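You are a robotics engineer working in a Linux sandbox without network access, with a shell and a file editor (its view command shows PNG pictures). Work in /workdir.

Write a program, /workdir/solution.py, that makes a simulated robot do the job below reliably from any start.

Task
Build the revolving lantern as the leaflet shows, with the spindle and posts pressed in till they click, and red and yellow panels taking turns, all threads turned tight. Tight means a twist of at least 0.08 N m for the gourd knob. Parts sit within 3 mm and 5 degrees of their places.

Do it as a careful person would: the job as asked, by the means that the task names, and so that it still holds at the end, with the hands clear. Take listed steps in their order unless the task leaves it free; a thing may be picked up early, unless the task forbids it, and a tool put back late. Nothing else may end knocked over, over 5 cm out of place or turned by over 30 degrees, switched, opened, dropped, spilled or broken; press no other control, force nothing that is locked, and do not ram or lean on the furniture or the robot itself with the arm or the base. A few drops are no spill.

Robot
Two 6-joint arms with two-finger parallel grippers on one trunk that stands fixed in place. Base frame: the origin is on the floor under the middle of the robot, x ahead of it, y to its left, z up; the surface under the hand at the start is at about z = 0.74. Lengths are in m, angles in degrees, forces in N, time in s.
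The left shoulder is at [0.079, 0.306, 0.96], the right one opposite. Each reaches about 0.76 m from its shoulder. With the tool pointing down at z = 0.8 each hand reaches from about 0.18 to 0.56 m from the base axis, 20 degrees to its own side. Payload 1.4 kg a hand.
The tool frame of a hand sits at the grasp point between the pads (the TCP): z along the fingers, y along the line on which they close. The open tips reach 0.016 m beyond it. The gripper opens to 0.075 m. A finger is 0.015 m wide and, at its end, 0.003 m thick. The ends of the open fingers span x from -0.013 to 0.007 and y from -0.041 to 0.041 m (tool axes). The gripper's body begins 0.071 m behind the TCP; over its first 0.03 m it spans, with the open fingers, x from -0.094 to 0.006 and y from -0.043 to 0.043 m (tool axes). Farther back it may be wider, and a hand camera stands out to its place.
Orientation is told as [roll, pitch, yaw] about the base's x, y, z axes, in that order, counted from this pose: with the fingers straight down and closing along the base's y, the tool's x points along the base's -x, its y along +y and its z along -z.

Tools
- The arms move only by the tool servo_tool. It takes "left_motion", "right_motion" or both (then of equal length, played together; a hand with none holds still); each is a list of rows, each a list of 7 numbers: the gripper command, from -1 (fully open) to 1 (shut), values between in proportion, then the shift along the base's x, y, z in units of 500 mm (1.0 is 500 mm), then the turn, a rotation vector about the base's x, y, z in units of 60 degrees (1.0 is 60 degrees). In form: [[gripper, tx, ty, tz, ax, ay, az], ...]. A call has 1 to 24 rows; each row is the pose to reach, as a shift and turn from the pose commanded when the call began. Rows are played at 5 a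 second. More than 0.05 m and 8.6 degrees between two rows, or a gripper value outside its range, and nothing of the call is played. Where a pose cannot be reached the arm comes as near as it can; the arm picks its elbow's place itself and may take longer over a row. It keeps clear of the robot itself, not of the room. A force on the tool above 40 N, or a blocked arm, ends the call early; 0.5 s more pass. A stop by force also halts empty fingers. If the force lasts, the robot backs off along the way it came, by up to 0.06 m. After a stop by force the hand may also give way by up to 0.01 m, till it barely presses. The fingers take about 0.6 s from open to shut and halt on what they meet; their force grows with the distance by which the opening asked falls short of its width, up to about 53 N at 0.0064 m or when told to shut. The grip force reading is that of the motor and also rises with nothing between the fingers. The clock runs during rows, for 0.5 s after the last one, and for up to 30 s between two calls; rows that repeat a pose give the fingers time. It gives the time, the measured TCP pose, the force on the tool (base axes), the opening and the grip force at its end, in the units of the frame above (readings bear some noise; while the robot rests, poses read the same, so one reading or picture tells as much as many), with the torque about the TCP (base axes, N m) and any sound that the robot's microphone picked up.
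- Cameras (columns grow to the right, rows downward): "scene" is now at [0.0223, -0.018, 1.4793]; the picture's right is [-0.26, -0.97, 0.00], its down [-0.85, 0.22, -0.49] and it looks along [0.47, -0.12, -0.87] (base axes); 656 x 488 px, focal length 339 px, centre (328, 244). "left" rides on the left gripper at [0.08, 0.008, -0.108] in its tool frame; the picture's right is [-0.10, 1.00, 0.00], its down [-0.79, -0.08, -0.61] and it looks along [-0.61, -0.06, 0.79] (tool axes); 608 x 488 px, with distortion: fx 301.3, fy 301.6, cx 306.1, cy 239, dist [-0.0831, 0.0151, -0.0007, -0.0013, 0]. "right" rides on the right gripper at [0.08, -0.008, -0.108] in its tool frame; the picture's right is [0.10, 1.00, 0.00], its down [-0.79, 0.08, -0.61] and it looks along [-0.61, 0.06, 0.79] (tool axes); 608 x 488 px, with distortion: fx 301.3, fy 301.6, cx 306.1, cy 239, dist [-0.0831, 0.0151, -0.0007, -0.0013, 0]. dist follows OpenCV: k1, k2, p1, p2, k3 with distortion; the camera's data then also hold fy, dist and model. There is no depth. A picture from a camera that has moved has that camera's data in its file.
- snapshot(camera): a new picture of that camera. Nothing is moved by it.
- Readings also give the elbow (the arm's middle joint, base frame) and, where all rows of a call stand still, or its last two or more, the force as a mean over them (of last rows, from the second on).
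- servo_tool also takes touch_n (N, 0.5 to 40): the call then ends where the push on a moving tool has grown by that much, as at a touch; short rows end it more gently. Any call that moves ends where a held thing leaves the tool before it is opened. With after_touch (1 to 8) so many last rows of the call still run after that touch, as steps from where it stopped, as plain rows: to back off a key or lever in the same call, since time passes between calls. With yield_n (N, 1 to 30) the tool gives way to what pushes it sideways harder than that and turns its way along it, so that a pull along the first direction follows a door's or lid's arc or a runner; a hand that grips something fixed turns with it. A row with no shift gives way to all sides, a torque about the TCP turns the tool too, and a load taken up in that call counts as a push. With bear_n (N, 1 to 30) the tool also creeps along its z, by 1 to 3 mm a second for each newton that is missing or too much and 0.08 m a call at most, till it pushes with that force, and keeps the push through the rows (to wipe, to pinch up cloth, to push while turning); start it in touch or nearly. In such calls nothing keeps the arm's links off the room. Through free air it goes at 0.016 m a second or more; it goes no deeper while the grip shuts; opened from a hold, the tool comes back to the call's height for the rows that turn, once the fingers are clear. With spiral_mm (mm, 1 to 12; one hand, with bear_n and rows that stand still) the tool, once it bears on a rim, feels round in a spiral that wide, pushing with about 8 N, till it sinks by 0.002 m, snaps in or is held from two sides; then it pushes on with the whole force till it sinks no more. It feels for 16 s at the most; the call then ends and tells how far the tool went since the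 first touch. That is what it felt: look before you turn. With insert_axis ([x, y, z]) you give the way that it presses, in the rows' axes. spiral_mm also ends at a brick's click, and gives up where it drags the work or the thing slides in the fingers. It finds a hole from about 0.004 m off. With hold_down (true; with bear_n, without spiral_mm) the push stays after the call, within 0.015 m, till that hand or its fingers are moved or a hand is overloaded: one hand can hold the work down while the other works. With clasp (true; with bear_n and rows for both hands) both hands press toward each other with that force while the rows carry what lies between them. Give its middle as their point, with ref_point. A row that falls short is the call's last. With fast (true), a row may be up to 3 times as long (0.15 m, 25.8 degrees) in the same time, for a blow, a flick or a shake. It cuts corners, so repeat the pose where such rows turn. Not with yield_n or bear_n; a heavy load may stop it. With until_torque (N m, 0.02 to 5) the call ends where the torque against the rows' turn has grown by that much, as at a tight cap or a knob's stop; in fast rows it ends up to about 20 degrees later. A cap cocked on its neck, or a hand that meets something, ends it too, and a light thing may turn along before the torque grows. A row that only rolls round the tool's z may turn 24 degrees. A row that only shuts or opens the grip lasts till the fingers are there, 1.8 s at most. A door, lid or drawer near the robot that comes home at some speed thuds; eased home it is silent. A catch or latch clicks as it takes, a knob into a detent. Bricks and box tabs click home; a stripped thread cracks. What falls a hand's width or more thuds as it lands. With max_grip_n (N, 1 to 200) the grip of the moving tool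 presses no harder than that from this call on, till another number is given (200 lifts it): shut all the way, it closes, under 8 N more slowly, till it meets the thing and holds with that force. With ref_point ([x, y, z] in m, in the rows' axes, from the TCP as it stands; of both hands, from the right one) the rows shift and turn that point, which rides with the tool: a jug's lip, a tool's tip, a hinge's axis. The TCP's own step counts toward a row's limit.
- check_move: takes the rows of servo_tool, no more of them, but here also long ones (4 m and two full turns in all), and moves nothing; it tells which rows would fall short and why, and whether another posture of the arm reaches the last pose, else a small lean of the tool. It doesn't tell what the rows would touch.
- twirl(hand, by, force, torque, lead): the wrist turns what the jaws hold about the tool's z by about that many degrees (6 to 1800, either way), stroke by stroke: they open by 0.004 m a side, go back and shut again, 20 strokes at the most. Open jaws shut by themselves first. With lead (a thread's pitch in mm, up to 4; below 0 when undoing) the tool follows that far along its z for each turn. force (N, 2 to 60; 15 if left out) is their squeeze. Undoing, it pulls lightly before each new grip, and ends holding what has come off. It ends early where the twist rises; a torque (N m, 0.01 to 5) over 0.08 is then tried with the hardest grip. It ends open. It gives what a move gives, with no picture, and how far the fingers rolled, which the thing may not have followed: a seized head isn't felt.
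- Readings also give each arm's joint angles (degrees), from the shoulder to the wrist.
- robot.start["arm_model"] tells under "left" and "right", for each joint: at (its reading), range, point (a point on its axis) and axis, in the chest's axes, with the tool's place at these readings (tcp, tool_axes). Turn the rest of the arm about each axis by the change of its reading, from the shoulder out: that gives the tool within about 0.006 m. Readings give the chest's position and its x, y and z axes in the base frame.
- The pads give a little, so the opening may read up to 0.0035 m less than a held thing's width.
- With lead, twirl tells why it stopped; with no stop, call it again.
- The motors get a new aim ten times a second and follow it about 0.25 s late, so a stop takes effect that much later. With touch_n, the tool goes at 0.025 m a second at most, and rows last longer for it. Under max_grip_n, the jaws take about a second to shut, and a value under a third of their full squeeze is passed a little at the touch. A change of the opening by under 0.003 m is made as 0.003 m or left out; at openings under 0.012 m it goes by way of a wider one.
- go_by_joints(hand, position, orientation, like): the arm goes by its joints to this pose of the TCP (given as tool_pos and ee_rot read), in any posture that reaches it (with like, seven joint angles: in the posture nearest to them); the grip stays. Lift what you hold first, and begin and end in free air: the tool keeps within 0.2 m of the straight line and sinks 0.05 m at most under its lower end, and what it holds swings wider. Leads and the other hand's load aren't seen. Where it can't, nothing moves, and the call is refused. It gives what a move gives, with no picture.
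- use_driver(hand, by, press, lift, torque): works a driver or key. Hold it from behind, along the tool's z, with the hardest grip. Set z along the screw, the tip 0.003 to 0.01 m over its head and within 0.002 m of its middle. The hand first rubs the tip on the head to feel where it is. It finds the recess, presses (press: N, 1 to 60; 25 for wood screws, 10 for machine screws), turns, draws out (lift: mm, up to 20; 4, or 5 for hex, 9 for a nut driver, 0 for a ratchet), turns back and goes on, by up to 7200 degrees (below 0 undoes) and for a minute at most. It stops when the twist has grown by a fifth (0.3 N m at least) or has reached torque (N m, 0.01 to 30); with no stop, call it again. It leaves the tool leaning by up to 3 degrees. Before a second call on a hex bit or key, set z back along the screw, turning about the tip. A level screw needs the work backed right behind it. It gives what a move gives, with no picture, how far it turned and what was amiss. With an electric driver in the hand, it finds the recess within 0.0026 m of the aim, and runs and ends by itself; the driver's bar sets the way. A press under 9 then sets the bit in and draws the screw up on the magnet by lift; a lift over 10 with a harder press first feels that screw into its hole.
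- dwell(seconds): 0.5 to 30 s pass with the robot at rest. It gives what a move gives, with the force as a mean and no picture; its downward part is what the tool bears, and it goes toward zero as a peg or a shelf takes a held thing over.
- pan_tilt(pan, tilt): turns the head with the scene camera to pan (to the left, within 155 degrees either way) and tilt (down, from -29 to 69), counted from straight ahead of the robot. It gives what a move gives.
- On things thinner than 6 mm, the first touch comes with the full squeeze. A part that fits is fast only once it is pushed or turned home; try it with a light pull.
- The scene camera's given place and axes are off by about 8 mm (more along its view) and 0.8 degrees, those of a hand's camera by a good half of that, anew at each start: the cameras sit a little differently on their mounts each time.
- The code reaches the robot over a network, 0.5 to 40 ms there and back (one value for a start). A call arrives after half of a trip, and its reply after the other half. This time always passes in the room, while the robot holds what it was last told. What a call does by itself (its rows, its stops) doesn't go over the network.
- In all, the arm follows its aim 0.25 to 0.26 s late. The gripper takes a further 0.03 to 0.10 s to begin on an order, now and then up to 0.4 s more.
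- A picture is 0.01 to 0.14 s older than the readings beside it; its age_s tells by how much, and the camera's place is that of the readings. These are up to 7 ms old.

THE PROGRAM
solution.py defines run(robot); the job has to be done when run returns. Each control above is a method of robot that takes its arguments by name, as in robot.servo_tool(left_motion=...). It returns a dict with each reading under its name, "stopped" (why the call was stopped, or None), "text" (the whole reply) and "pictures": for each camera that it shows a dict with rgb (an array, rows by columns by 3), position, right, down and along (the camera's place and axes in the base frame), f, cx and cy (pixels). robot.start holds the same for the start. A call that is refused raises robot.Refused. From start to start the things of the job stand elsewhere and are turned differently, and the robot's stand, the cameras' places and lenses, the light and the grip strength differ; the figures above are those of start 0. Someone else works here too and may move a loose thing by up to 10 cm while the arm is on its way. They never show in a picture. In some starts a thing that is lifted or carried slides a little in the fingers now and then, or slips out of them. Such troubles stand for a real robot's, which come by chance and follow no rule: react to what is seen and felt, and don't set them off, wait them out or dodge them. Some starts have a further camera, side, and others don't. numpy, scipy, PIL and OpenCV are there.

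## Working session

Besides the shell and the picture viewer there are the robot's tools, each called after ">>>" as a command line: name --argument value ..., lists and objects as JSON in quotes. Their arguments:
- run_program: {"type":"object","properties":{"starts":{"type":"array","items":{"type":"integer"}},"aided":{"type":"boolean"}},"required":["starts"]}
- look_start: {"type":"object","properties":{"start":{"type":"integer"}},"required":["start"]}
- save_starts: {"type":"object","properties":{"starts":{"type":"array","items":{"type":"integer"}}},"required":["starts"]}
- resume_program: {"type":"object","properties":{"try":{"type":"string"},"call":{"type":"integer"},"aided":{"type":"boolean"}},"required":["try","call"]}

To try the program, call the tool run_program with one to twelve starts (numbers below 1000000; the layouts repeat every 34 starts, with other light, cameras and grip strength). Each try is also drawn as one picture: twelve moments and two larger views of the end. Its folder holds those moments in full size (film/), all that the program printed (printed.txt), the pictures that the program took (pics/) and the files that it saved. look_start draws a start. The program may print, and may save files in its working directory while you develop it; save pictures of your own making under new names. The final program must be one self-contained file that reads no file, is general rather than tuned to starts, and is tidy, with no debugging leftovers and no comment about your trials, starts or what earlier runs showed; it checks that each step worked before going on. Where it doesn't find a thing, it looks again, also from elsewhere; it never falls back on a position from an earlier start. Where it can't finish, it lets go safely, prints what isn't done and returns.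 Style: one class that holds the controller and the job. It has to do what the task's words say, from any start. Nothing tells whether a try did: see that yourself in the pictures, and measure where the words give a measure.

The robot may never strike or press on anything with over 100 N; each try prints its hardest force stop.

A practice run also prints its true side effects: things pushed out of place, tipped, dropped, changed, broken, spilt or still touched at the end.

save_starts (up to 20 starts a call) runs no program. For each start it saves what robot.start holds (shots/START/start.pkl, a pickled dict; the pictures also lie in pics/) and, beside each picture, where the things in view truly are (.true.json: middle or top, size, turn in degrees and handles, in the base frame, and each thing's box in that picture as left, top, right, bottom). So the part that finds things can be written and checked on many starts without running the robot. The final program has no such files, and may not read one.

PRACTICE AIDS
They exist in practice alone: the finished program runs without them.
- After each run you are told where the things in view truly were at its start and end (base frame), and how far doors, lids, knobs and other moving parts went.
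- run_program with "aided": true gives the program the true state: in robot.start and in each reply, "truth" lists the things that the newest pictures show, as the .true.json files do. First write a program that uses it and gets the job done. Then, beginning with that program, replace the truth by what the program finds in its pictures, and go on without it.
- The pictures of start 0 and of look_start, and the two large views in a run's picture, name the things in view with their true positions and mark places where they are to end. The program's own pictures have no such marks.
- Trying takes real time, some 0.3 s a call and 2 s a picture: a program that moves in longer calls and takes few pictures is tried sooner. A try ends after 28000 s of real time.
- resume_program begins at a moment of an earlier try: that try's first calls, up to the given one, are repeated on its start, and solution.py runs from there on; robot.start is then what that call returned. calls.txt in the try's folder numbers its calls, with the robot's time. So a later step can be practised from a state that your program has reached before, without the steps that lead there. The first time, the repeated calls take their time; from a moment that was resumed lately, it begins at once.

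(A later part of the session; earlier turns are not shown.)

```bash
cd /workdir; cat src/c_vision.py
```

```text
# ---------------------------------------------------------------- solids and frames

COLOURS = {name: np.array(tone) for name, tone in {
    "table": (-0.13, -0.10, 5.0), "maroon": (0.33, 0.05, 4.35), "gold": (0.20, 0.68, 4.8),
    "wood": (0.16, 0.36, 4.8), "rack": (0.24, 0.26, 4.4), "red": (0.80, 0.15, 4.4),
    "yellow": (0.18, 0.65, 4.7), "steel": (0.05, 0.06, 4.8), "paper": (0.05, 0.05, 5.3),
    "drum": (0.04, 0.16, 4.9), "finger": (0.03, 0.03, 4.0),
}.items()}
TONE_WEIGHT = np.array([1.0, 1.0, 0.3])


def polygon(radius, sides=20, start=0.0):
    angles = start * DEG + np.arange(sides) * 2 * np.pi / sides
    return radius * np.c_[np.cos(angles), np.sin(angles)]


def rectangle(x0, x1, y0, y1):
    return np.array([[x0, y0], [x1, y0], [x1, y1], [x0, y1]], float)


def solid(colour, lower, z0, z1, upper=None, place=None, traced=True):
    """A convex solid between two outlines (mm, anticlockwise). Untraced ones only hide others."""
    upper = lower if upper is None else upper
    n = len(lower)
    corners = np.r_[np.c_[lower, np.full(n, z0)], np.c_[upper, np.full(n, z1)]] * MM
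    corners = corners if place is None else carry(place, corners)
    i, j = np.arange(n), (np.arange(n) + 1) % n
    normals = np.cross(corners[j + n] - corners[i], corners[i + n] - corners[j])
    axis = np.cross(corners[1] - corners[0], corners[2] - corners[1])
    normals = np.r_[normals, [-axis, axis]]
    normals /= np.linalg.norm(normals, axis=1, keepdims=True)
    return Record(
        colour=colour, corners=corners, normals=normals, traced=traced,
        offsets=(normals @ corners.T).max(1),
        edges=np.r_[np.c_[i, j], np.c_[i + n, j + n], np.c_[j, j + n]],
        faces=np.r_[np.c_[i, i * 0 + n], np.c_[i, i * 0 + n + 1], np.c_[i, j]])


def lathe(colour, profile, sides=20, place=None, traced=True):
    """Solids of a turned shape; the profile lists (height, radius) in mm."""
    return [solid(colour, polygon(r0, sides), z0, z1, polygon(r1, sides), place, traced)
            for (z0, r0), (z1, r1) in zip(profile, profile[1:]) if z1 > z0]


def frame(pose, parent=None, solids=(), doubt=None):
    """A frame that may carry solids. Its doubt, a covariance in its own axes, lets a fit move it."""
    return Record(pose=pose, parent=parent, solids=list(solids), doubt=doubt,
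                  seen=0.0, count=0, total=0)


def lineage(item):
    return [] if item is None else [item] + lineage(item.parent)


def rides_on(item, other):
    return any(link is other for link in lineage(item))


def placed(item):
    return np.eye(4) if item is None else placed(item.parent) @ item.pose


def hang(item, parent):
    """Gives the frame another parent and leaves it where it is."""
    item.pose, item.parent = inverse(placed(parent)) @ placed(item), parent


# ---------------------------------------------------------------- pictures

def camera_pose(picture):
    pose = shift(*picture["position"])
    axes = np.c_[picture["right"], picture["down"], picture["along"]]
    pose[:3, :3] = Rotation.from_matrix(axes).as_matrix()
    return pose


def make_view(picture, eye, bodies=()):
    """An undistorted picture with its tones (two of colour, one of brightness), seen from eye."""
    rgb = np.asarray(picture["rgb"], np.float32)
    focal, centre = picture["f"], np.array([picture["cx"], picture["cy"]])
    if picture.get("dist") is not None:
        lens = np.array([[focal, 0, centre[0]], [0, picture.get("fy", focal), centre[1]], [0, 0, 1]])
        flat = np.array([[focal, 0, centre[0] + 24], [0, focal, centre[1] + 16], [0, 0, 1]])
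        size = (rgb.shape[1] + 48, rgb.shape[0] + 32)
        maps = cv2.initUndistortRectifyMap(lens, np.asarray(picture["dist"], float), None, flat,
                                           size, cv2.CV_32FC1)
        valid = ((maps[0] > 1) & (maps[0] < rgb.shape[1] - 2)
                 & (maps[1] > 1) & (maps[1] < rgb.shape[0] - 2))
        rgb = cv2.remap(rgb, *maps, cv2.INTER_CUBIC, borderMode=cv2.BORDER_REPLICATE).clip(0, 255)
        centre = centre + (24, 16)
    else:
        valid = np.ones(rgb.shape[:2], bool)
    rgb = cv2.GaussianBlur(rgb, (0, 0), 0.6)
    log = np.log(rgb + 10)
    tones = np.dstack([log[..., 0] - log[..., 1], log[..., 1] - log[..., 2], log.mean(2)])
    bluish = valid & (tones[..., 0] + tones[..., 1] < -0.1) & (tones[..., 1] < -0.03)
    if bluish.mean() > 0.03:
        tones += (COLOURS["table"] - np.median(tones[bluish][::7], axis=0)).astype(np.float32)
    return Record(rgb=rgb, tones=tones, valid=valid.astype(np.float32), focal=focal,
                  centre=centre - 0.5, eye=eye, bodies=list(bodies))


def project(view, points):
    """Pixels of points that are given in the camera's axes."""
    return view.centre + view.focal * points[..., :2] / np.maximum(points[..., 2:], 1e-3)


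def pixels_of(view, points):
    return project(view, carry(inverse(placed(view.eye)), points))


def rays_of(view, pixels):
    return np.c_[(pixels - view.centre) / view.focal, np.ones(len(pixels))]


def on_level(view, pixels, height):
    """The points at a height that are seen at these pixels."""
    eye = placed(view.eye)
    rays = rays_of(view, pixels) @ eye[:3, :3].T
    return eye[:3, 3] + rays * (height - eye[2, 3]) / np.minimum(rays[:, 2:], -1e-3)


def sample(image, pixels):
    flat = np.asarray(pixels, np.float32).reshape(-1, 2)
    rows = len(flat) // 1024 + 1
    table = np.zeros((rows * 1024, 2), np.float32)
    table[:len(flat)] = flat
    values = cv2.remap(image, table.reshape(rows, 1024, 2), None, cv2.INTER_LINEAR, borderValue=0)
    return values.reshape(rows * 1024, -1)[:len(flat)].reshape(pixels.shape[:-1] + image.shape[2:])


def cast(view, pixels, bodies):
    """Depth, expected tones and the solid's id at these pixels; the table lies behind it all."""
    rays = rays_of(view, pixels)
    depth, owner = np.full(len(pixels), 9.0), np.zeros(len(pixels), int)
    tones = np.tile(COLOURS["table"], (len(pixels), 1))
    to_eye = inverse(placed(view.eye))
    across, down = pixels.T.copy()
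    for body in bodies:
        pose = placed(body)
        relative = to_eye @ pose
        origin = inverse(relative)[:3, 3]
        for part in body.solids:
            outline = project(view, carry(relative, part.corners))
            low, high = outline.min(0), outline.max(0)
            near = np.flatnonzero((across >= low[0]) & (across <= high[0])
                                  & (down >= low[1]) & (down <= high[1]))
            if not len(near):
                continue
            slope = rays[near] @ (relative[:3, :3] @ part.normals.T)
            crossing = (part.offsets - part.normals @ origin) / np.where(slope == 0, 1e-12, slope)
            entries = np.where(slope < 0, crossing, -9)
            entry, face = entries.max(1), entries.argmax(1)
            hit = (entry < np.where(slope >= 0, crossing, 9).min(1)) & (entry > 0.01)
            hit &= entry < depth[near]
            depth[near[hit]], owner[near[hit]] = entry[hit], id(part)
            tones[near[hit]] = COLOURS[part.colour]
            if part.colour != "finger":
                tones[near[hit], 2] += 0.45 * (part.normals[face[hit]] @ pose[2, :3] - 1)
    return depth, tones, owner


def outline(view, body, spacing):
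    """Points on those of the body's edges that face the camera, whether hidden or not."""
    relative = inverse(placed(view.eye)) @ placed(body)
    origin = inverse(relative)[:3, 3]
    lines, owners = [np.zeros((0, 2, 3))], []
    for part in body.solids:
        if part.traced:
            facing = (part.normals @ origin > part.offsets)[part.faces]
            sharp = (part.normals[part.faces].prod(1).sum(1) < 0.7) & facing.all(1)
            lines.append(part.corners[part.edges[sharp | (facing[:, 0] != facing[:, 1])]])
            owners += [id(part)] * len(lines[-1])
    lines = np.concatenate(lines)
    seen = carry(relative, lines)
    keep = (seen[..., 2] > 0.03).all(1)
    lines, owners, ends = lines[keep], np.array(owners, int)[keep], project(view, seen[keep])
    lengths = np.linalg.norm(ends[:, 1] - ends[:, 0], axis=1).clip(1e-6, 900)
    bounds = np.r_[0, np.cumsum(lengths)]
    marks = np.arange(spacing / 2, bounds[-1], spacing)
    line = np.searchsorted(bounds, marks) - 1
    along = ((marks - bounds[line]) / lengths[line])[:, None]
    points = lines[line, 0] * (1 - along) + lines[line, 1] * along
    normals = (ends[line, 1] - ends[line, 0]) @ np.array([[0, 1], [-1, 0]])
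    normals /= np.linalg.norm(normals, axis=1, keepdims=True)
    seen = carry(relative, points)
    pixels = project(view, seen)
    keep = sample(view.valid, pixels) > 0.99
    return points[keep], pixels[keep], normals[keep], seen[keep, 2], owners[line][keep]


def trace(view, bodies, spacing=4.0):
    """Points on the bodies' visible edges, with the change of tone expected across each."""
    outlines = [outline(view, body, spacing) for body in bodies]
    index = np.repeat(np.arange(len(bodies)), [len(entry[0]) for entry in outlines])
    points, pixels, normals, distance, owner = map(np.concatenate, zip(*outlines))
    depth, tones, hit = cast(view, np.r_[pixels - 1.2 * normals, pixels + 1.2 * normals], view.bodies)
    depth, tones, own = depth.reshape(2, -1), tones.reshape(2, -1, 3), hit.reshape(2, -1) == owner
    change = (tones[1] - tones[0]) * TONE_WEIGHT
    slack = 1.5 * MM + 4 * distance / view.focal
    keep = (depth > distance - np.where(own, 4, 1) * slack).all(0)
    keep &= (depth.min(0) < distance + 2 * slack) & (np.linalg.norm(change, axis=1) > 0.09)
    return Record(bodies=bodies, index=index[keep], points=points[keep], pixels=pixels[keep],
                  normals=normals[keep], change=change[keep])


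def evidence(view, normals, expected, pixels):
    """How well (0 to 1) the picture shows each edge point's change of tone at its pixels."""
    step = 1.5 * normals[:, None]
    change = (sample(view.tones, pixels + step) - sample(view.tones, pixels - step)) * TONE_WEIGHT
    size = np.linalg.norm(expected, axis=1)[:, None]
    along = np.einsum("nkc,nc->nk", change, expected) / size
    agreement = along / (np.sqrt(np.einsum("nkc,nkc->nk", change, change)) + 0.02)
    inside = sample(view.valid, pixels + step) * sample(view.valid, pixels - step) > 0.99
    return np.clip(along / (0.6 * size), 0, 1) * np.clip(1.25 * agreement, 0, 1) * inside


def match(view, edges, reach):
    """For each edge point, the pixel of the picture's edge along its normal, and a weight."""
    offsets = np.arange(-reach - 1, reach + 1.01, 0.5)
    pixels = edges.pixels[:, None] + offsets[:, None] * edges.normals[:, None]
    profile = sample(view.rgb, pixels)
    slope = np.linalg.norm(profile[:, 2:] - profile[:, :-2], axis=2)
    before, middle, after = slope[:, :-2], slope[:, 1:-1], slope[:, 2:]
    offsets = offsets[2:-2]
    support = evidence(view, edges.normals, edges.change, pixels[:, 2:-2])
    score = support * (middle >= before) * (middle > after) * np.sqrt(middle / (middle + 15))
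    best = (score * np.exp(-0.5 * (offsets / reach) ** 2)).argmax(1)
    pick = np.arange(len(best)), best
    curve = np.minimum(before[pick] - 2 * middle[pick] + after[pick], -1e-6)
    fine = np.clip(0.25 * (before[pick] - after[pick]) / curve, -0.25, 0.25)
    goals = edges.pixels + (offsets[best] + fine)[:, None] * edges.normals
    return goals, np.where(score[pick] > 0.15, support[pick], 0)


def edge_rows(view, edges, free):
    """The edge points' present pixels, and how they move along their normals with each frame."""
    eye = placed(view.eye)
    poses = np.array([placed(body) for body in edges.bodies])[edges.index]
    points = np.einsum("nij,nj->ni", poses[:, :3, :3], edges.points) + poses[:, :3, 3]
    seen = carry(inverse(eye), points)
    depth = np.maximum(seen[:, 2:], 1e-3)
    pull = np.c_[edges.normals, -(edges.normals * seen[:, :2]).sum(1, keepdims=True) / depth]
    pull = (pull * view.focal / depth) @ eye[:3, :3].T
    rows = np.zeros((len(points), 6 * len(free)))
    for k, item in enumerate(free):
        signs = np.array([int(rides_on(body, item)) - rides_on(view.eye, item)
                          for body in edges.bodies])[edges.index, None]
        pose = placed(item)
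        rows[:, 6 * k:6 * k + 3] = signs * pull @ pose[:3, :3]
        rows[:, 6 * k + 3:6 * k + 6] = signs * np.cross(points - pose[:3, 3], pull) @ pose[:3, :3]
    return project(view, seen), rows


def adjust(found, free, priors, scale):
    """Moves the free frames so that the edge points meet their matches, ignoring strays."""
    stiffness = block_diag(*[inverse(item.doubt) for item in free])
    for _ in range(4):
        normal = stiffness.copy()
        pull = -stiffness @ np.concatenate([to_twist(inverse(prior) @ item.pose)
                                            for prior, item in zip(priors, free)])
        for view, edges, goals, weights in found:
            pixels, rows = edge_rows(view, edges, free)
            miss = ((goals - pixels) * edges.normals).sum(1)
            weights = weights / (1 + (miss / scale) ** 2) ** 2 / max(scale, 1.5) ** 2
            normal += rows.T @ (rows * weights[:, None])
            pull += rows.T @ (weights * miss)
        step = np.linalg.solve(normal, pull)
        for k, item in enumerate(free):
            item.pose = item.pose @ from_twist(step[6 * k:6 * k + 6])
    return inverse(normal)


def patches(edges, size=8, most=48):
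    """Sets of neighbouring edge points, shared out so that small bodies have their say."""
    generator = np.random.default_rng(0)
    labels = np.unique(np.c_[edges.index, edges.pixels // 48], axis=0, return_inverse=True)[1].ravel()
    groups = [np.flatnonzero(labels == label) for label in np.unique(labels)]
    groups = np.array([group[np.linspace(0, len(group) - 1, size).astype(int)]
                       for group in groups if len(group) >= 5], int).reshape(-1, size)
    owners = edges.index[groups[:, 0]]
    ranks = generator.random(len(groups)) * np.sqrt(np.bincount(owners)[owners])
    return groups[np.argsort(ranks)[:most]]


def rough_fit(view, bodies, free):
    """Searches all that the frames' doubts allow for the poses that best explain the picture."""
    edges = trace(view, bodies)
    groups = patches(edges)
    if not len(groups):
        return
    root = np.linalg.cholesky(block_diag(*[item.doubt for item in free]))
    moves = np.stack([edge_rows(view, Record(**{**vars(edges), "normals": edges.normals * 0 + axis}),
                                free)[1][groups].mean(1) @ root for axis in np.eye(2)], 1)
    modes = np.linalg.svd(moves.reshape(-1, len(root)), full_matrices=False)[2][:10]
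    moves = moves @ modes.T
    half = int(np.clip(1.5 * np.percentile(np.linalg.norm(moves, axis=2), 85), 4, 32))
    steps, members = 2.0 * np.arange(-half, half + 1), groups.ravel()
    maps = evidence(view, edges.normals[members], edges.change[members],
                    edges.pixels[members, None] + np.column_stack(grid(steps, steps)))
    maps = maps.reshape(*groups.shape, len(steps), len(steps)).mean(1) ** 2
    maps = sum(share * maximum_filter(maps, (1, width, width))
               for share, width in ((0.35, 1), (0.35, 3), (0.2, 5), (0.1, 11)))
    maps = np.pad(maps, ((0, 0), (1, 1), (1, 1)))

    def merit(guesses):
        cells = np.rint(moves @ guesses.T / 2).clip(-half - 1, half + 1).astype(int) + half + 1
        support = maps[np.arange(len(groups))[:, None], cells[:, 0], cells[:, 1]]
        return support.mean(0) - 0.004 * (guesses ** 2).sum(1)

    generator = np.random.default_rng(0)
    guesses = generator.normal(size=(5000, len(modes))) * generator.uniform(0.3, 1.4, (5000, 1))
    guesses = guesses[np.argsort(-merit(guesses))[:250]]
    merits = merit(guesses)
    for k in range(70):
        trials = guesses + generator.uniform(0, 0.6, (250, 1)) * (
            generator.permutation(guesses) - generator.permutation(guesses))
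        scores = merit(trials)
        better = scores > merits
        guesses[better], merits[better] = trials[better], scores[better]
        if k % 10 == 9:
            kept = np.tile(np.argsort(-merits)[:125], 2)
            guesses, merits = guesses[kept], merits[kept]
    for item, twist in zip(free, (root @ modes.T @ guesses[merits.argmax()]).reshape(-1, 6)):
        item.pose = item.pose @ from_twist(twist)


def fit(sights, free, priors=None, search=False, reaches=(5, 4, 2.5, 2)):
    """Fits the free frames to sights, pairs of a view and the bodies to be matched in it.

    With search, a rough fit comes first. A body's `seen` becomes the share of its edge points
    that were found, and `count` their number. Returns the covariance of the free frames.
    """
    priors = priors or [item.pose.copy() for item in free]
    if search:
        rough_fit(*sights[0], free)
    for reach in reaches:
        traces = [(view, trace(view, bodies)) for view, bodies in sights]
        found = [(view, edges, *match(view, edges, reach)) for view, edges in traces]
        covariance = adjust(found, free, priors, reach / 2)
    tally = {id(body): np.zeros(2) for _, bodies in sights for body in bodies}
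    for view, edges, goals, weights in found:
        miss = ((goals - edge_rows(view, edges, [])[0]) * edges.normals).sum(1)
        good = (abs(miss) < 1.2) & (weights > 0.3)
        for k, body in enumerate(edges.bodies):
            tally[id(body)] += good[edges.index == k].sum(), (edges.index == k).sum()
            body.count, body.total = tally[id(body)]
            body.seen = body.count / max(body.total, 1)
    return covariance


def covered(view, bodies):
    """A mask of the pixels that these bodies cover, with a small margin."""
    mask = np.zeros(view.valid.shape, np.uint8)
    for body in bodies:
        relative = inverse(placed(view.eye)) @ placed(body)
        for part in body.solids:
            corners = carry(relative, part.corners)
            if corners[:, 2].min() > 0.01:
                hull = cv2.convexHull(np.round(project(view, corners)).astype(np.int32))
                cv2.fillConvexPoly(mask, hull, 1)
    return np.maximum(cv2.dilate(mask, np.ones((5, 5))), 1 - view.valid).astype(np.float32)


def likeness(tones, expected):
    difference = (tones - expected) * TONE_WEIGHT
    return np.exp(-(difference ** 2).sum(-1) / (2 * (0.1 + 0.2 * abs(expected[..., :2]).max(-1)) ** 2))


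def swatches(view, bodies, count=90):
    """Points on the bodies with their expected tones, and points of the table close around."""
    corners = pixels_of(view, np.concatenate([carry(placed(body), part.corners)
                                              for body in bodies for part in body.solids]))
    low, high = corners.min(0), corners.max(0)
    low, high = low - 0.12 * (high - low) - 2, high + 0.12 * (high - low) + 2
    pixels = np.column_stack(grid(*np.linspace(low, high, 44).T))
    depth, tones, _ = cast(view, pixels, bodies)
    inside = (depth < 9).reshape(44, 44).astype(np.uint8)
    beside = cv2.dilate(inside, np.ones((7, 7))) > cv2.dilate(inside, np.ones((3, 3)))
    chosen = [np.random.default_rng(0).permutation(np.flatnonzero(mask))[:count]
              for mask in (inside, beside)]
    points = carry(placed(view.eye), rays_of(view, pixels[chosen[0]]) * depth[chosen[0], None])
    return points, tones[chosen[0]], on_level(view, pixels[chosen[1]], TABLE)


def colour_scores(view, bodies, offsets, hidden):
    """How well (0 to 1) the picture shows the bodies' colours when they are shifted by offsets."""
    points, tones, beside = swatches(view, bodies)
    scores = np.ones(len(offsets))
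    for spots, expected, unknown in ((points, tones, 0.15), (beside, COLOURS["table"], 0.6)):
        pixels = pixels_of(view, spots + offsets[:, None])
        blind = np.maximum(sample(hidden, pixels), 1 - sample(view.valid, pixels))
        value = (likeness(sample(view.tones, pixels), expected) * (1 - blind) + unknown * blind).mean(1)
        scores *= value if spots is points else 0.4 + 0.6 * value
    return scores


def locate(view, bodies, region, rests, step=0.004):
    """Where in a region (x0, x1, y0, y1) of the table the bodies' colours are best seen.

    Gives a score (0 to 1) and a pose for each resting pose of the first body, which carries
    the others, the best first. What view.bodies cover is left out.
    """
    root = bodies[0]
    hidden = covered(view, [body for body in view.bodies if not rides_on(body, root)])
    colours = {part.colour for body in bodies for part in body.solids}
    alike = np.max([likeness(view.tones, COLOURS[colour]) for colour in colours], 0) * (1 - hidden)
    x, y = grid(np.arange(*region[:2], step), np.arange(*region[2:], step))
    middle = np.array([x.mean(), y.mean(), TABLE])
    offsets = np.c_[x, y, np.full(len(x), TABLE)] - middle
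    root.pose = shift(*middle) @ rests[len(rests) // 2]
    spots = swatches(view, bodies, 16)[0]
    rough = sample(alike.astype(np.float32), pixels_of(view, spots + offsets[:, None])).sum(1)
    offsets = offsets[np.argsort(-rough)[:2500]]
    found = []
    for rest in rests:
        root.pose = shift(*middle) @ rest
        scores = colour_scores(view, bodies, offsets, hidden)
        found.append((scores.max(), shift(*offsets[scores.argmax()]) @ root.pose))
    return sorted(found, key=lambda entry: -entry[0])


def redness(view, panel):
    """How many more red than yellow pixels the view shows on a panel's paper."""
    x, z = grid(np.linspace(-0.03, 0.03, 30), np.linspace(0.01, 0.114, 50))
    pixels = np.unique(pixels_of(view, carry(placed(panel), np.c_[x, 0 * x, z])).round(), axis=0)
    pixels = pixels[(cast(view, pixels, view.bodies)[2] == id(panel.solids[1]))
                    & (sample(view.valid, pixels) > 0.99)]
    tones = sample(view.tones, pixels)
    return (likeness(tones, COLOURS["red"]) - likeness(tones, COLOURS["yellow"])).sum()
```

```bash
cd /workdir; cat src/d_parts.py
```

```text
# ---------------------------------------------------------------- the parts, in mm

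CORNERS = np.arange(0, 360, 60)
SOCKET_RADIUS = 90 * MM
APOTHEM = 77.9


def base_solids():
    solids = [solid("maroon", polygon(115, 6), 1, 17.7)]
    for angle in CORNERS:
        solids.append(solid("gold", polygon(13.8, 6, 30), 17.7, 31.7,
                            place=turn(z=angle) @ shift(SOCKET_RADIUS)))
        solids.append(solid("maroon", rectangle(APOTHEM - 5.6, APOTHEM + 5.7, -35, 35), 17.7, 30.6,
                            place=turn(z=angle + 30)))
    return solids + lathe("gold", [(17.7, 10.9), (31.5, 10.9), (33, 9.4)])


def spindle_solids():
    return (lathe("wood", [(0, 4.5), (2, 5.9), (90, 5.9), (93, 2.9)], 12)
            + lathe("steel", [(93, 2.15), (122, 2.15), (125, 0.6)], 8))


def ring_solids():
    solids = lathe("steel", [(0, 28), (14, 28)], 32)
    for angle in (0, 120, 240):
        solids += lathe("red", [(14, 4.3), (31, 4.3)], 10, turn(z=angle) @ shift(19 * MM))
    return solids


def rotor_solids():
    return lathe("drum", [(0, 52), (49.3, 52)], 48) + lathe("wood", [(49.3, 8.2), (77, 8.2)], 14)


def post_solids():
    solids = lathe("wood", [(0, 5), (2, 6.6), (12.4, 6.6), (141.2, 6)], 6)
    for angle in (0, 60, 120):
        fin = rectangle(-9.7, 9.7, -1.4, 1.4)
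        solids.append(solid("wood", fin, 12.4, 138.2, place=turn(z=angle)))
        solids.append(solid("wood", fin, 138.2, 141.2, fin * (1, 0.15), turn(z=angle)))
    return solids + lathe("wood", [(141.2, 3.8), (149, 3.8), (156, 1)], 10)


def panel_solids():
    return [solid("wood", rectangle(-39, 39, 0, 124), -1.5, 1.5, place=turn(x=90)),
            solid("yellow", rectangle(-31.2, 31.2, 7.8, 116.2), -1.55, 1.55, place=turn(x=90))]


def crown_solids():
    solids = lathe("maroon", [(0, 14.6), (31.5, 14.6), (33, 13.1)]) + lathe("steel", [(33, 3), (43, 3)], 8)
    for angle in CORNERS:
        solids += lathe("gold", [(0, 11.6), (9.2, 11.6)], 16, turn(z=angle) @ shift(SOCKET_RADIUS))
        solids.append(solid("maroon", rectangle(APOTHEM - 5.9, APOTHEM + 5.9, -36, 36), 0, 8.8,
                            place=turn(z=angle + 30)))
        solids.append(solid("maroon", rectangle(10, 82, -3.8, 3.8), 0, 8, place=turn(z=angle)))
    return solids


def knob_solids():
    return lathe("gold", [(0, 11.2), (5, 14), (20.3, 13.8), (25.2, 5.7), (31.8, 9), (38.3, 6.4),
                          (43.6, 0.8)])


def leaflet_solids():
    return [solid("paper", rectangle(0, 3, -211.6, 211.6), 0, 303, place=turn(y=30))]


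def hull(half_x, half_y, z0, z1, radius=0.0, place=np.eye(4)):
    """A box with rounded upright edges that the arms keep clear of."""
    return Record(pose=place @ shift(z=(z0 + z1) / 2 * MM), radius=radius * MM,
                  half=np.array([half_x, half_y, (z1 - z0) / 2]) * MM)


KINDS = {
    "base": (base_solids, [hull(0, 0, 0, 17.7, 112), hull(0, 0, 0, 33, 11)]
             + [hull(8, 52, 0, 31.7, 4, turn(z=angle + 30) @ shift(APOTHEM * MM)) for angle in CORNERS]),
    "spindle": (spindle_solids, [hull(0, 0, 0, 93, 6), hull(0, 0, 93, 125, 2.2)]),
    "ring": (ring_solids, [hull(0, 0, 0, 14, 28), hull(0, 0, 14, 33, 23.5)]),
    "rotor": (rotor_solids, [hull(0, 0, 0, 50, 52), hull(0, 0, 50, 77, 8.2)]),
    "post": (post_solids, [hull(0, 0, 0, 141, 10), hull(0, 0, 141, 156, 4)]),
    "panel": (panel_solids, [hull(39, 1.5, 0, 124)]),
    "crown": (crown_solids, [hull(0, 0, 0, 9, 102), hull(0, 0, 0, 43, 14.6)]
              + [hull(11, 3, 0, 28, 0, turn(z=angle) @ shift(0.11)) for angle in CORNERS]),
    "knob": (knob_solids, [hull(0, 0, 0, 22, 14), hull(0, 0, 22, 43.6, 9)]),
    "post rack": (lambda: [solid("rack", rectangle(-18.2, 18.2, -140, 140), 0, 19.1)],
                  [hull(18.2, 140, 0, 19.1), hull(9, 158, 0, 6)]),
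    "panel rack": (lambda: [solid("rack", rectangle(-30, 30, -125, 125), 0, 27)],
                   [hull(30, 125, 0, 27), hull(9, 143, 0, 6)]),
    "trunk": (lambda: [solid("finger", rectangle(40, 162, -435, 435), 800, 862, traced=False)],
              [hull(160, 435, 795, 865), hull(0, 0, 865, 1500, 45)]
              + [hull(0, 0, 865, 1070, 68, shift(0.06, 0.3 * side)) for side in (1, -1)]),
    "leaflet": (leaflet_solids, [hull(5, 214, 0, 306, 0, turn(y=30))]),
}

IN_RACK = {"spindle": doubt_of([0.4, 0.4, 0.05], [1.0, 1.0, 0.1]),
           "post": doubt_of([0.4, 0.4, 0.05], [0.6, 0.6, 3.0]),
           "panel": doubt_of([0.7, 0.7, 0.05], [1.8, 0.05, 1.0])}


def on_table(pose, place=2.5, angle=1.5):
    """The doubt of a thing that rests on the table in this pose, from millimetres and degrees."""
    axes = block_diag(pose[:3, :3], pose[:3, :3])
    return axes.T @ doubt_of([place, place, 0.05], [0.02, 0.02, angle]) @ axes


def make_thing(kind, pose=np.eye(4), parent=None, doubt=None):
    """A frame with the solids that cameras see and the hulls that arms avoid."""
    build, hulls = KINDS[kind]
    thing = frame(pose.copy(), parent, build(), doubt)
    thing.kind, thing.hulls = kind, hulls
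    ends = np.concatenate([part.corners[part.edges] for part in thing.solids])
    points = np.linspace(ends[:, 0], ends[:, 1], 14).reshape(-1, 3)
    thing.skin = points[np.unique(np.round(points / 0.012), axis=0, return_index=True)[1]]
    return thing


def make_kit():
    """All things of the job, with the spindle, posts and panels in their racks."""
    kit = {kind: make_thing(kind) for kind in
           ("base", "crown", "rotor", "post rack", "panel rack", "leaflet", "ring", "knob", "trunk")}
    kit["spindle"] = make_thing("spindle", shift(0, -0.12, 0.004), kit["post rack"], IN_RACK["spindle"])
    for k in range(6):
        kit[f"post {k + 1}"] = make_thing("post", shift(0, 0.04 * k - 0.08, 0.006),
                                          kit["post rack"], IN_RACK["post"])
        kit[f"panel {k + 1}"] = make_thing("panel", shift(0, 0.105 - 0.042 * k, 0.008),
                                           kit["panel rack"], IN_RACK["panel"])
    for name, thing in kit.items():
        thing.name, thing.known, thing.haunts = name, name == "trunk", []
    return kit


def is_known(thing):
    """Whether a thing's place is known; one in a hand always is."""
    return getattr(lineage(thing)[-1], "known", True)
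```

```bash
cd /workdir; cat src/e_arm.py
```

```text
# ---------------------------------------------------------------- the arms

JOINT_LOW = np.array([-148, -88, 25, -88, 2, -118.0])
JOINT_HIGH = np.array([173, 118, 175, 88, 178, 118.0])
JOINT_STIFFNESS = np.array([80, 80, 80, 10, 10, 10.0])
FULL_OPENING = 0.075
TOOL_NOISE = doubt_of(0.6, 0.1)
IN_GRIP = doubt_of([2.0, 0.3, 2.0], [0.4, 2.0, 0.4])
ROUND_IN_GRIP = doubt_of([2.0, 0.3, 2.0], 0.3)
SLID_IN_GRIP = doubt_of([6.0, 0.5, 6.0], [1.0, 7.0, 1.0])

# Sections of a finger, from its root to its end: z, then its span in x and in y outside the gap.
FINGER = np.array([[-62, -60, 7.3, 5.2, 22.1], [-52, -74.3, 7.3, 5.2, 22.1],
                   [-9.3, -24.2, 4.7, -0.2, 7.3], [15.5, -6.8, 5.1, 0, 2.9]])

# Balls (x, y, z, radius) that fill the gripper's body, its motor and its camera.
HAND_BALLS = np.array(
    [(x, y, -85, 16) for x in (-80, -62, -44, -26, -8) for y in (-31, -10, 10, 31)]
    + [(-44, 0, -118, 34), (-44, 0, -152, 34), (12, 0, -132, 16), (36, 0, -132, 16),
       (60, 0, -132, 16), (90, 0, -122, 31)]) * MM


def links(hand, joints):
    """The frames of the arm's foot, of its links and of its tool, as the readings have them."""
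    side, angles = SIDE[hand], joints.T
    return list(accumulate([
        shift(0.06 + 0 * angles[0], 0.3 * side, 0.92),
        turn(z=-side * angles[0]) @ shift(0.02, 0, 0.04),
        turn(y=angles[1]) @ shift(0, 0, 0.264),
        turn(y=angles[2] - 90) @ shift(0.245, 0, 0.06),
        turn(y=angles[3] - 90) @ shift(0, 0, -0.074),
        turn(x=side * (angles[4] - 90)),
        turn(z=side * angles[5]) @ shift(-0.044, 0, -0.1663) @ FINGERS_DOWN], np.matmul))


def solve(hand, poses):
    """The joint angles for tool poses; a pose that is too far leaves the elbow straight."""
    side, upper, fore = SIDE[hand], 0.264, np.hypot(0.245, 0.06)
    wrist = poses @ FINGERS_DOWN @ shift(0.044, 0, 0.1663)
    x, y, z = (wrist[..., :3, 3] - (0.06, 0.3 * side, 0.96)).T
    swing = np.arctan2(y, x)
    axes = turn(z=-swing / DEG) @ wrist
    tilt = np.arctan2(axes[..., 0, 2], axes[..., 2, 2])
    out, up = np.hypot(x, y) - 0.02 + 0.074 * np.sin(tilt), z + 0.074 * np.cos(tilt)
    bend = np.arccos(np.clip((out ** 2 + up ** 2 - upper ** 2 - fore ** 2) / (2 * upper * fore), -1, 1))
    shoulder = np.arctan2(out, up) - np.arctan2(fore * np.sin(bend), upper + fore * np.cos(bend))
    elbow = bend + np.arctan2(0.06, 0.245)
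    return np.stack([-side * swing, shoulder, elbow, tilt - shoulder - elbow + np.pi,
                     np.pi / 2 - side * np.arcsin(np.clip(axes[..., 1, 2], -1, 1)),
                     side * np.arctan2(axes[..., 1, 0], axes[..., 1, 1])], -1) / DEG


def joint_margin(joints):
    return np.minimum(joints - JOINT_LOW, JOINT_HIGH - joints).min(-1)


def pushing(hand, read, force):
    """The pose to command so that the soft arm, held back at this reading, gives this force."""
    joints = solve(hand, read)
    levers = (links(hand, joints + 0.01 * np.eye(6))[-1][:, :3, 3] - read[:3, 3]) / (0.01 * DEG)
    return links(hand, joints + levers @ force / JOINT_STIFFNESS / DEG)[-1]


def error_rows(hand, joints):
    """How the tool's true pose leaves its reading with each unknown fault of the arm.

    The faults, each scaled to a standard deviation of one, are offsets of the joints, errors
    that vary round the joints, and small misplacements of the foot, the links and the tool.
    """
    frames = links(hand, joints)
    relative = inverse(frames[-1]) @ np.array(frames)
    axes = relative[..., :3, :3]
    twists = np.zeros(axes.shape[:-2] + (6, 6))
    twists[..., :3, :3] = twists[..., 3:, 3:] = axes
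    twists[..., :3, 3:] = np.cross(relative[..., :3, 3:], axes, axis=-2)
    turns = np.stack([twists[k, ..., axis] for k, axis in enumerate((5, 4, 4, 4, 3, 5))], -1) * DEG
    angles = joints[..., None, :] * DEG
    return np.concatenate(
        [turns * size for size in (2.5, 0.35 * np.sin(angles), 0.35 * np.cos(angles),
                                   0.12 * np.sin(2 * angles), 0.12 * np.cos(2 * angles))]
        + [twists[0] * spread(10, 0.8), twists[6] * spread(0.8, 0.15)]
        + [twist * spread(0.7, 0.12) for twist in twists[1:6]], -1)


def read_pose(reply, hand):
    pose = shift(*reply[hand + "_tool_pos"])
    pose[:3, :3] = Rotation.from_euler("xyz", reply[hand + "_ee_rot"], degrees=True).as_matrix()
    return pose @ FINGERS_DOWN


def finger_solids(opening):
    solids = [solid("finger", rectangle(-94, 8, -46, 46), -110, -60, traced=False)]
    gap = opening / 2 / MM
    for side in (1, -1):
        outlines = [rectangle(x0, x1, *sorted([side * (gap + y0), side * (gap + y1)]))
                    for _, x0, x1, y0, y1 in FINGER]
        solids += [solid("finger", outlines[k], FINGER[k, 0], FINGER[k + 1, 0], outlines[k + 1],
                         traced=k > 0) for k in range(3)]
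    return solids


def hand_balls(opening):
    """Balls (x, y, z, radius) that fill the hand, in the tool's axes."""
    balls = []
    for z in (14, 8, 1, -7, -16, -27, -40, -54):
        x0, x1, y0, y1 = (np.interp(z, FINGER[:, 0], column) for column in FINGER.T[1:])
        radius = (y1 - y0) / 2
        balls += [(x, side * (opening / 2 / MM + y0 + radius), z, radius) for side in (1, -1)
                  for x in np.linspace(x0 + radius, x1 - radius, 3 if z > -5 else 5)]
    return np.r_[np.array(balls) * MM, HAND_BALLS]


def make_arm(hand, start):
    """What is known of an arm: its readings, its true pose, its faults and its camera."""
    read = read_pose(start, hand)
    tool = frame(read.copy())
    mount = inverse(read) @ camera_pose(start["pictures"][hand])
    return Record(name=hand, tool=tool, mount=mount, grip=frame(np.eye(4), tool, doubt=IN_GRIP),
                  eye=frame(mount.copy(), tool, doubt=doubt_of([2.5, 2.5, 4.5], 0.45)),
                  read=read, command=read, sag=np.zeros((2, 3)), joints=solve(hand, read),
                  width=FULL_OPENING, opening=FULL_OPENING, load=None, plan=None,
                  faults=np.zeros(72), fault_doubt=np.eye(72),
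                  remainder=np.zeros(6), looked_at=np.zeros(6))


def misreading(arm, joints):
    """The twist from the tool's reading to its true pose; near the last look it is known best."""
    nearness = np.exp(-(((joints - arm.looked_at) / 30) ** 2).sum(-1, keepdims=True))
    return error_rows(arm.name, joints) @ arm.faults + nearness * arm.remainder


def true_pose(arm, joints):
    return links(arm.name, joints)[-1] @ from_twist(misreading(arm, joints))


def reading_for(arm, poses):
    """What the tool reads when it truly stands at these poses."""
    reads = poses
    for _ in range(2):
        reads = poses @ inverse(from_twist(misreading(arm, solve(arm.name, reads))))
    return reads


def joints_for(arm, poses):
    return solve(arm.name, reading_for(arm, poses))


def set_reading(arm, read):
    arm.read, arm.joints = read, solve(arm.name, read)
    rows = error_rows(arm.name, arm.joints)
    arm.tool.pose = true_pose(arm, arm.joints)
    arm.tool.doubt = rows @ arm.fault_doubt @ rows.T + TOOL_NOISE


def learn_faults(arm, covariance):
    """Updates the arm's faults from the tool's pose as a fit has left it, with its covariance."""
    rows, twist = error_rows(arm.name, arm.joints), to_twist(inverse(arm.read) @ arm.tool.pose)
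    gain = arm.fault_doubt @ rows.T @ inverse(arm.tool.doubt)
    arm.faults = arm.faults + gain @ (twist - rows @ arm.faults)
    arm.fault_doubt = arm.fault_doubt - 0.9 * gain @ (arm.tool.doubt - covariance) @ gain.T
    arm.remainder, arm.looked_at = twist - rows @ arm.faults, arm.joints


# ---------------------------------------------------------------- keeping clear

def hulls_of(things):
    """The things' hulls as they stand now, each with its bounding box in the base frame."""
    hulls = []
    for thing in things:
        for part in thing.hulls:
            pose = placed(thing) @ part.pose
            extent = abs(pose[:3, :3]) @ (part.half + (part.radius, part.radius, 0))
            hulls.append(Record(pose=pose, half=part.half, radius=part.radius,
                                low=pose[:3, 3] - extent, high=pose[:3, 3] + extent))
    return hulls


def arm_balls(arm, joints, opening, load=None):
    """Balls that fill forearm, wrist and hand at these joint angles, and the skin of the load."""
    frames = links(arm.name, joints)
    balls = hand_balls(opening)
    if load is not None:
        skin = carry(arm.grip.pose @ load.pose, load.skin)
        balls = np.r_[balls, np.c_[skin, np.zeros(len(skin))]]
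    centres = [carry(frames[3], [[-0.18, 0, 0], [-0.12, 0, 0], [-0.06, 0, 0], [0, 0, 0]]),
               carry(frames[4], [[0, 0, 0], [0.05, 0, 0]]),
               carry(true_pose(arm, joints), balls[:, :3])]
    return np.concatenate(centres, -2), np.r_[np.full(6, 0.05), balls[:, 3]]


def arm_hulls(arm, joints):
    """Coarse hulls round an arm, for the other one to keep clear of."""
    frames = links(arm.name, joints)
    spots = [(frames[2], (0, 0, -0.13), 80), (frames[2], (0, 0, 0), 85), (frames[3], (-0.16, 0, 0), 80),
             (frames[3], (-0.08, 0, 0), 80), (frames[3], (0, 0, 0), 90), (frames[4], (0.025, 0, 0), 105),
             (frames[6], (-0.04, 0, -0.1), 95), (frames[6], (-0.02, 0, -0.03), 75),
             (frames[6], (0.08, 0, -0.125), 65)]
    return hulls_of(Record(parent=None, pose=shift(*carry(pose, point)), hulls=[hull(0, 0, -size, size, size)])
                    for pose, point, size in spots)


def gaps_to(hulls, centres, radii, far=0.04):
    """The distance of each ball from the nearest hull, up to far."""
    points, sizes = centres.reshape(-1, 3), np.broadcast_to(radii, centres.shape[:-1]).ravel()
    low, high = (points.T - sizes - far).copy(), (points.T + sizes + far).copy()
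    gaps = np.full(len(points), far)
    for part in hulls:
        near = np.flatnonzero(((low < part.high[:, None]) & (high > part.low[:, None])).all(0))
        if len(near):
            x, y, z = (abs((points[near] - part.pose[:3, 3]) @ part.pose[:3, :3]) - part.half).T
            flat = np.hypot(x.clip(0), y.clip(0)) + np.maximum(x, y).clip(max=0) - part.radius
            distance = np.hypot(flat.clip(0), z.clip(0)) + np.maximum(flat, z).clip(max=0)
            gaps[near] = np.minimum(gaps[near], distance - sizes[near])
    return gaps.reshape(centres.shape[:-1])


def clearance(arm, joints, hulls, opening, load=None):
    """How far the arm and its load stay from the hulls and the table at these joint angles."""
    centres, radii = arm_balls(arm, joints, opening, load)
    return np.minimum(gaps_to(hulls, centres, radii), centres[..., 2] - radii - TABLE).min(-1)


def joint_distance(start, end):
    """Roughly how far (m) the farthest part of the hand goes between two sets of joint angles."""
    return np.linalg.norm((end - start) * DEG * (0.45, 0.4, 0.4, 0.3, 0.25, 0.15), axis=-1)


def find_route(arm, goal, hulls, opening):
    """Joint angles by which the arm gets to the goal with room to spare, or None."""
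    ends = np.array([arm.joints, goal])
    at_ends = clearance(arm, ends, hulls, opening, arm.load).clip(max=0.008) - 0.002

    def spare_room(joints):
        away = (joint_distance(ends, joints[:, None]) - 0.04).clip(0)
        needed = (at_ends + 0.2 * away).min(1).clip(max=0.022)
        return clearance(arm, joints, hulls, opening, arm.load) - needed

    def is_free(start, end):
        return spare_room(np.linspace(start, end, int(joint_distance(start, end) / 0.014) + 2)).min() > 0

    if is_free(*ends):
        return ends
    generator = np.random.default_rng(0)
    lifts = shift(z=np.array([0.02, 0.04, 0.07, 0.11, 0.16, 0.21]))
    extra = np.concatenate([solve(arm.name, lifts @ links(arm.name, end)[-1]) for end in ends])
    for size in (0.5, 1.0, 1.6):
        shares = generator.uniform(-0.2, 1.2, (60, 1)).clip(0, 1)
        scatter = generator.normal((0, -16, -12, 6, 0, 0), (14, 14, 14, 18, 8, 25), (60, 6))
        extra = np.r_[extra, ends[0] + shares * (goal - ends[0]) + size * scatter]
        extra = extra[joint_margin(extra) > 3]
        extra = extra[spare_room(extra) > 0]
        nodes = np.r_[ends, extra]
        crowding = 3 - clearance(arm, nodes, hulls, opening, arm.load) / 0.016
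        costs = joint_distance(nodes, nodes[:, None]) * np.maximum(crowding, crowding[:, None]) + 0.02
        costs[0, 1] = costs[1, 0] = np.inf
        checked = set()
        for _ in range(50):
            total, following = dijkstra(costs, indices=1, return_predecessors=True)
            if not np.isfinite(total[0]):
                break
            route = [0]
            while route[-1] != 1:
                route.append(following[route[-1]])
            for leg in zip(route, route[1:]):
                if leg not in checked and not is_free(*nodes[list(leg)]):
                    costs[leg] = costs[leg[::-1]] = np.inf
                    break
                checked.add(leg)
            else:
                return nodes[route]
    return None


def in_steps(poses, pace=1.0):
    """Thins out a dense row of poses to steps that the servo takes, easing into the last one."""
    lengths = np.linalg.norm(np.diff(poses[:, :3, 3], axis=0), axis=1)
    angles = Rotation.from_matrix(poses[1:, :3, :3] @ np.swapaxes(poses[:-1, :3, :3], 1, 2)).magnitude()
    effort = np.r_[0, np.cumsum(np.maximum(lengths / 0.046, angles / DEG / 8) + 1e-9)] / pace
    marks = np.interp(np.linspace(0, effort[-1], int(effort[-1]) + 2)[1:], effort, np.arange(len(poses)))
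    before = np.minimum(marks.astype(int), len(poses) - 2)
    return [blend(poses[k], poses[k + 1], mark - k) for k, mark in zip(before, marks)]
```

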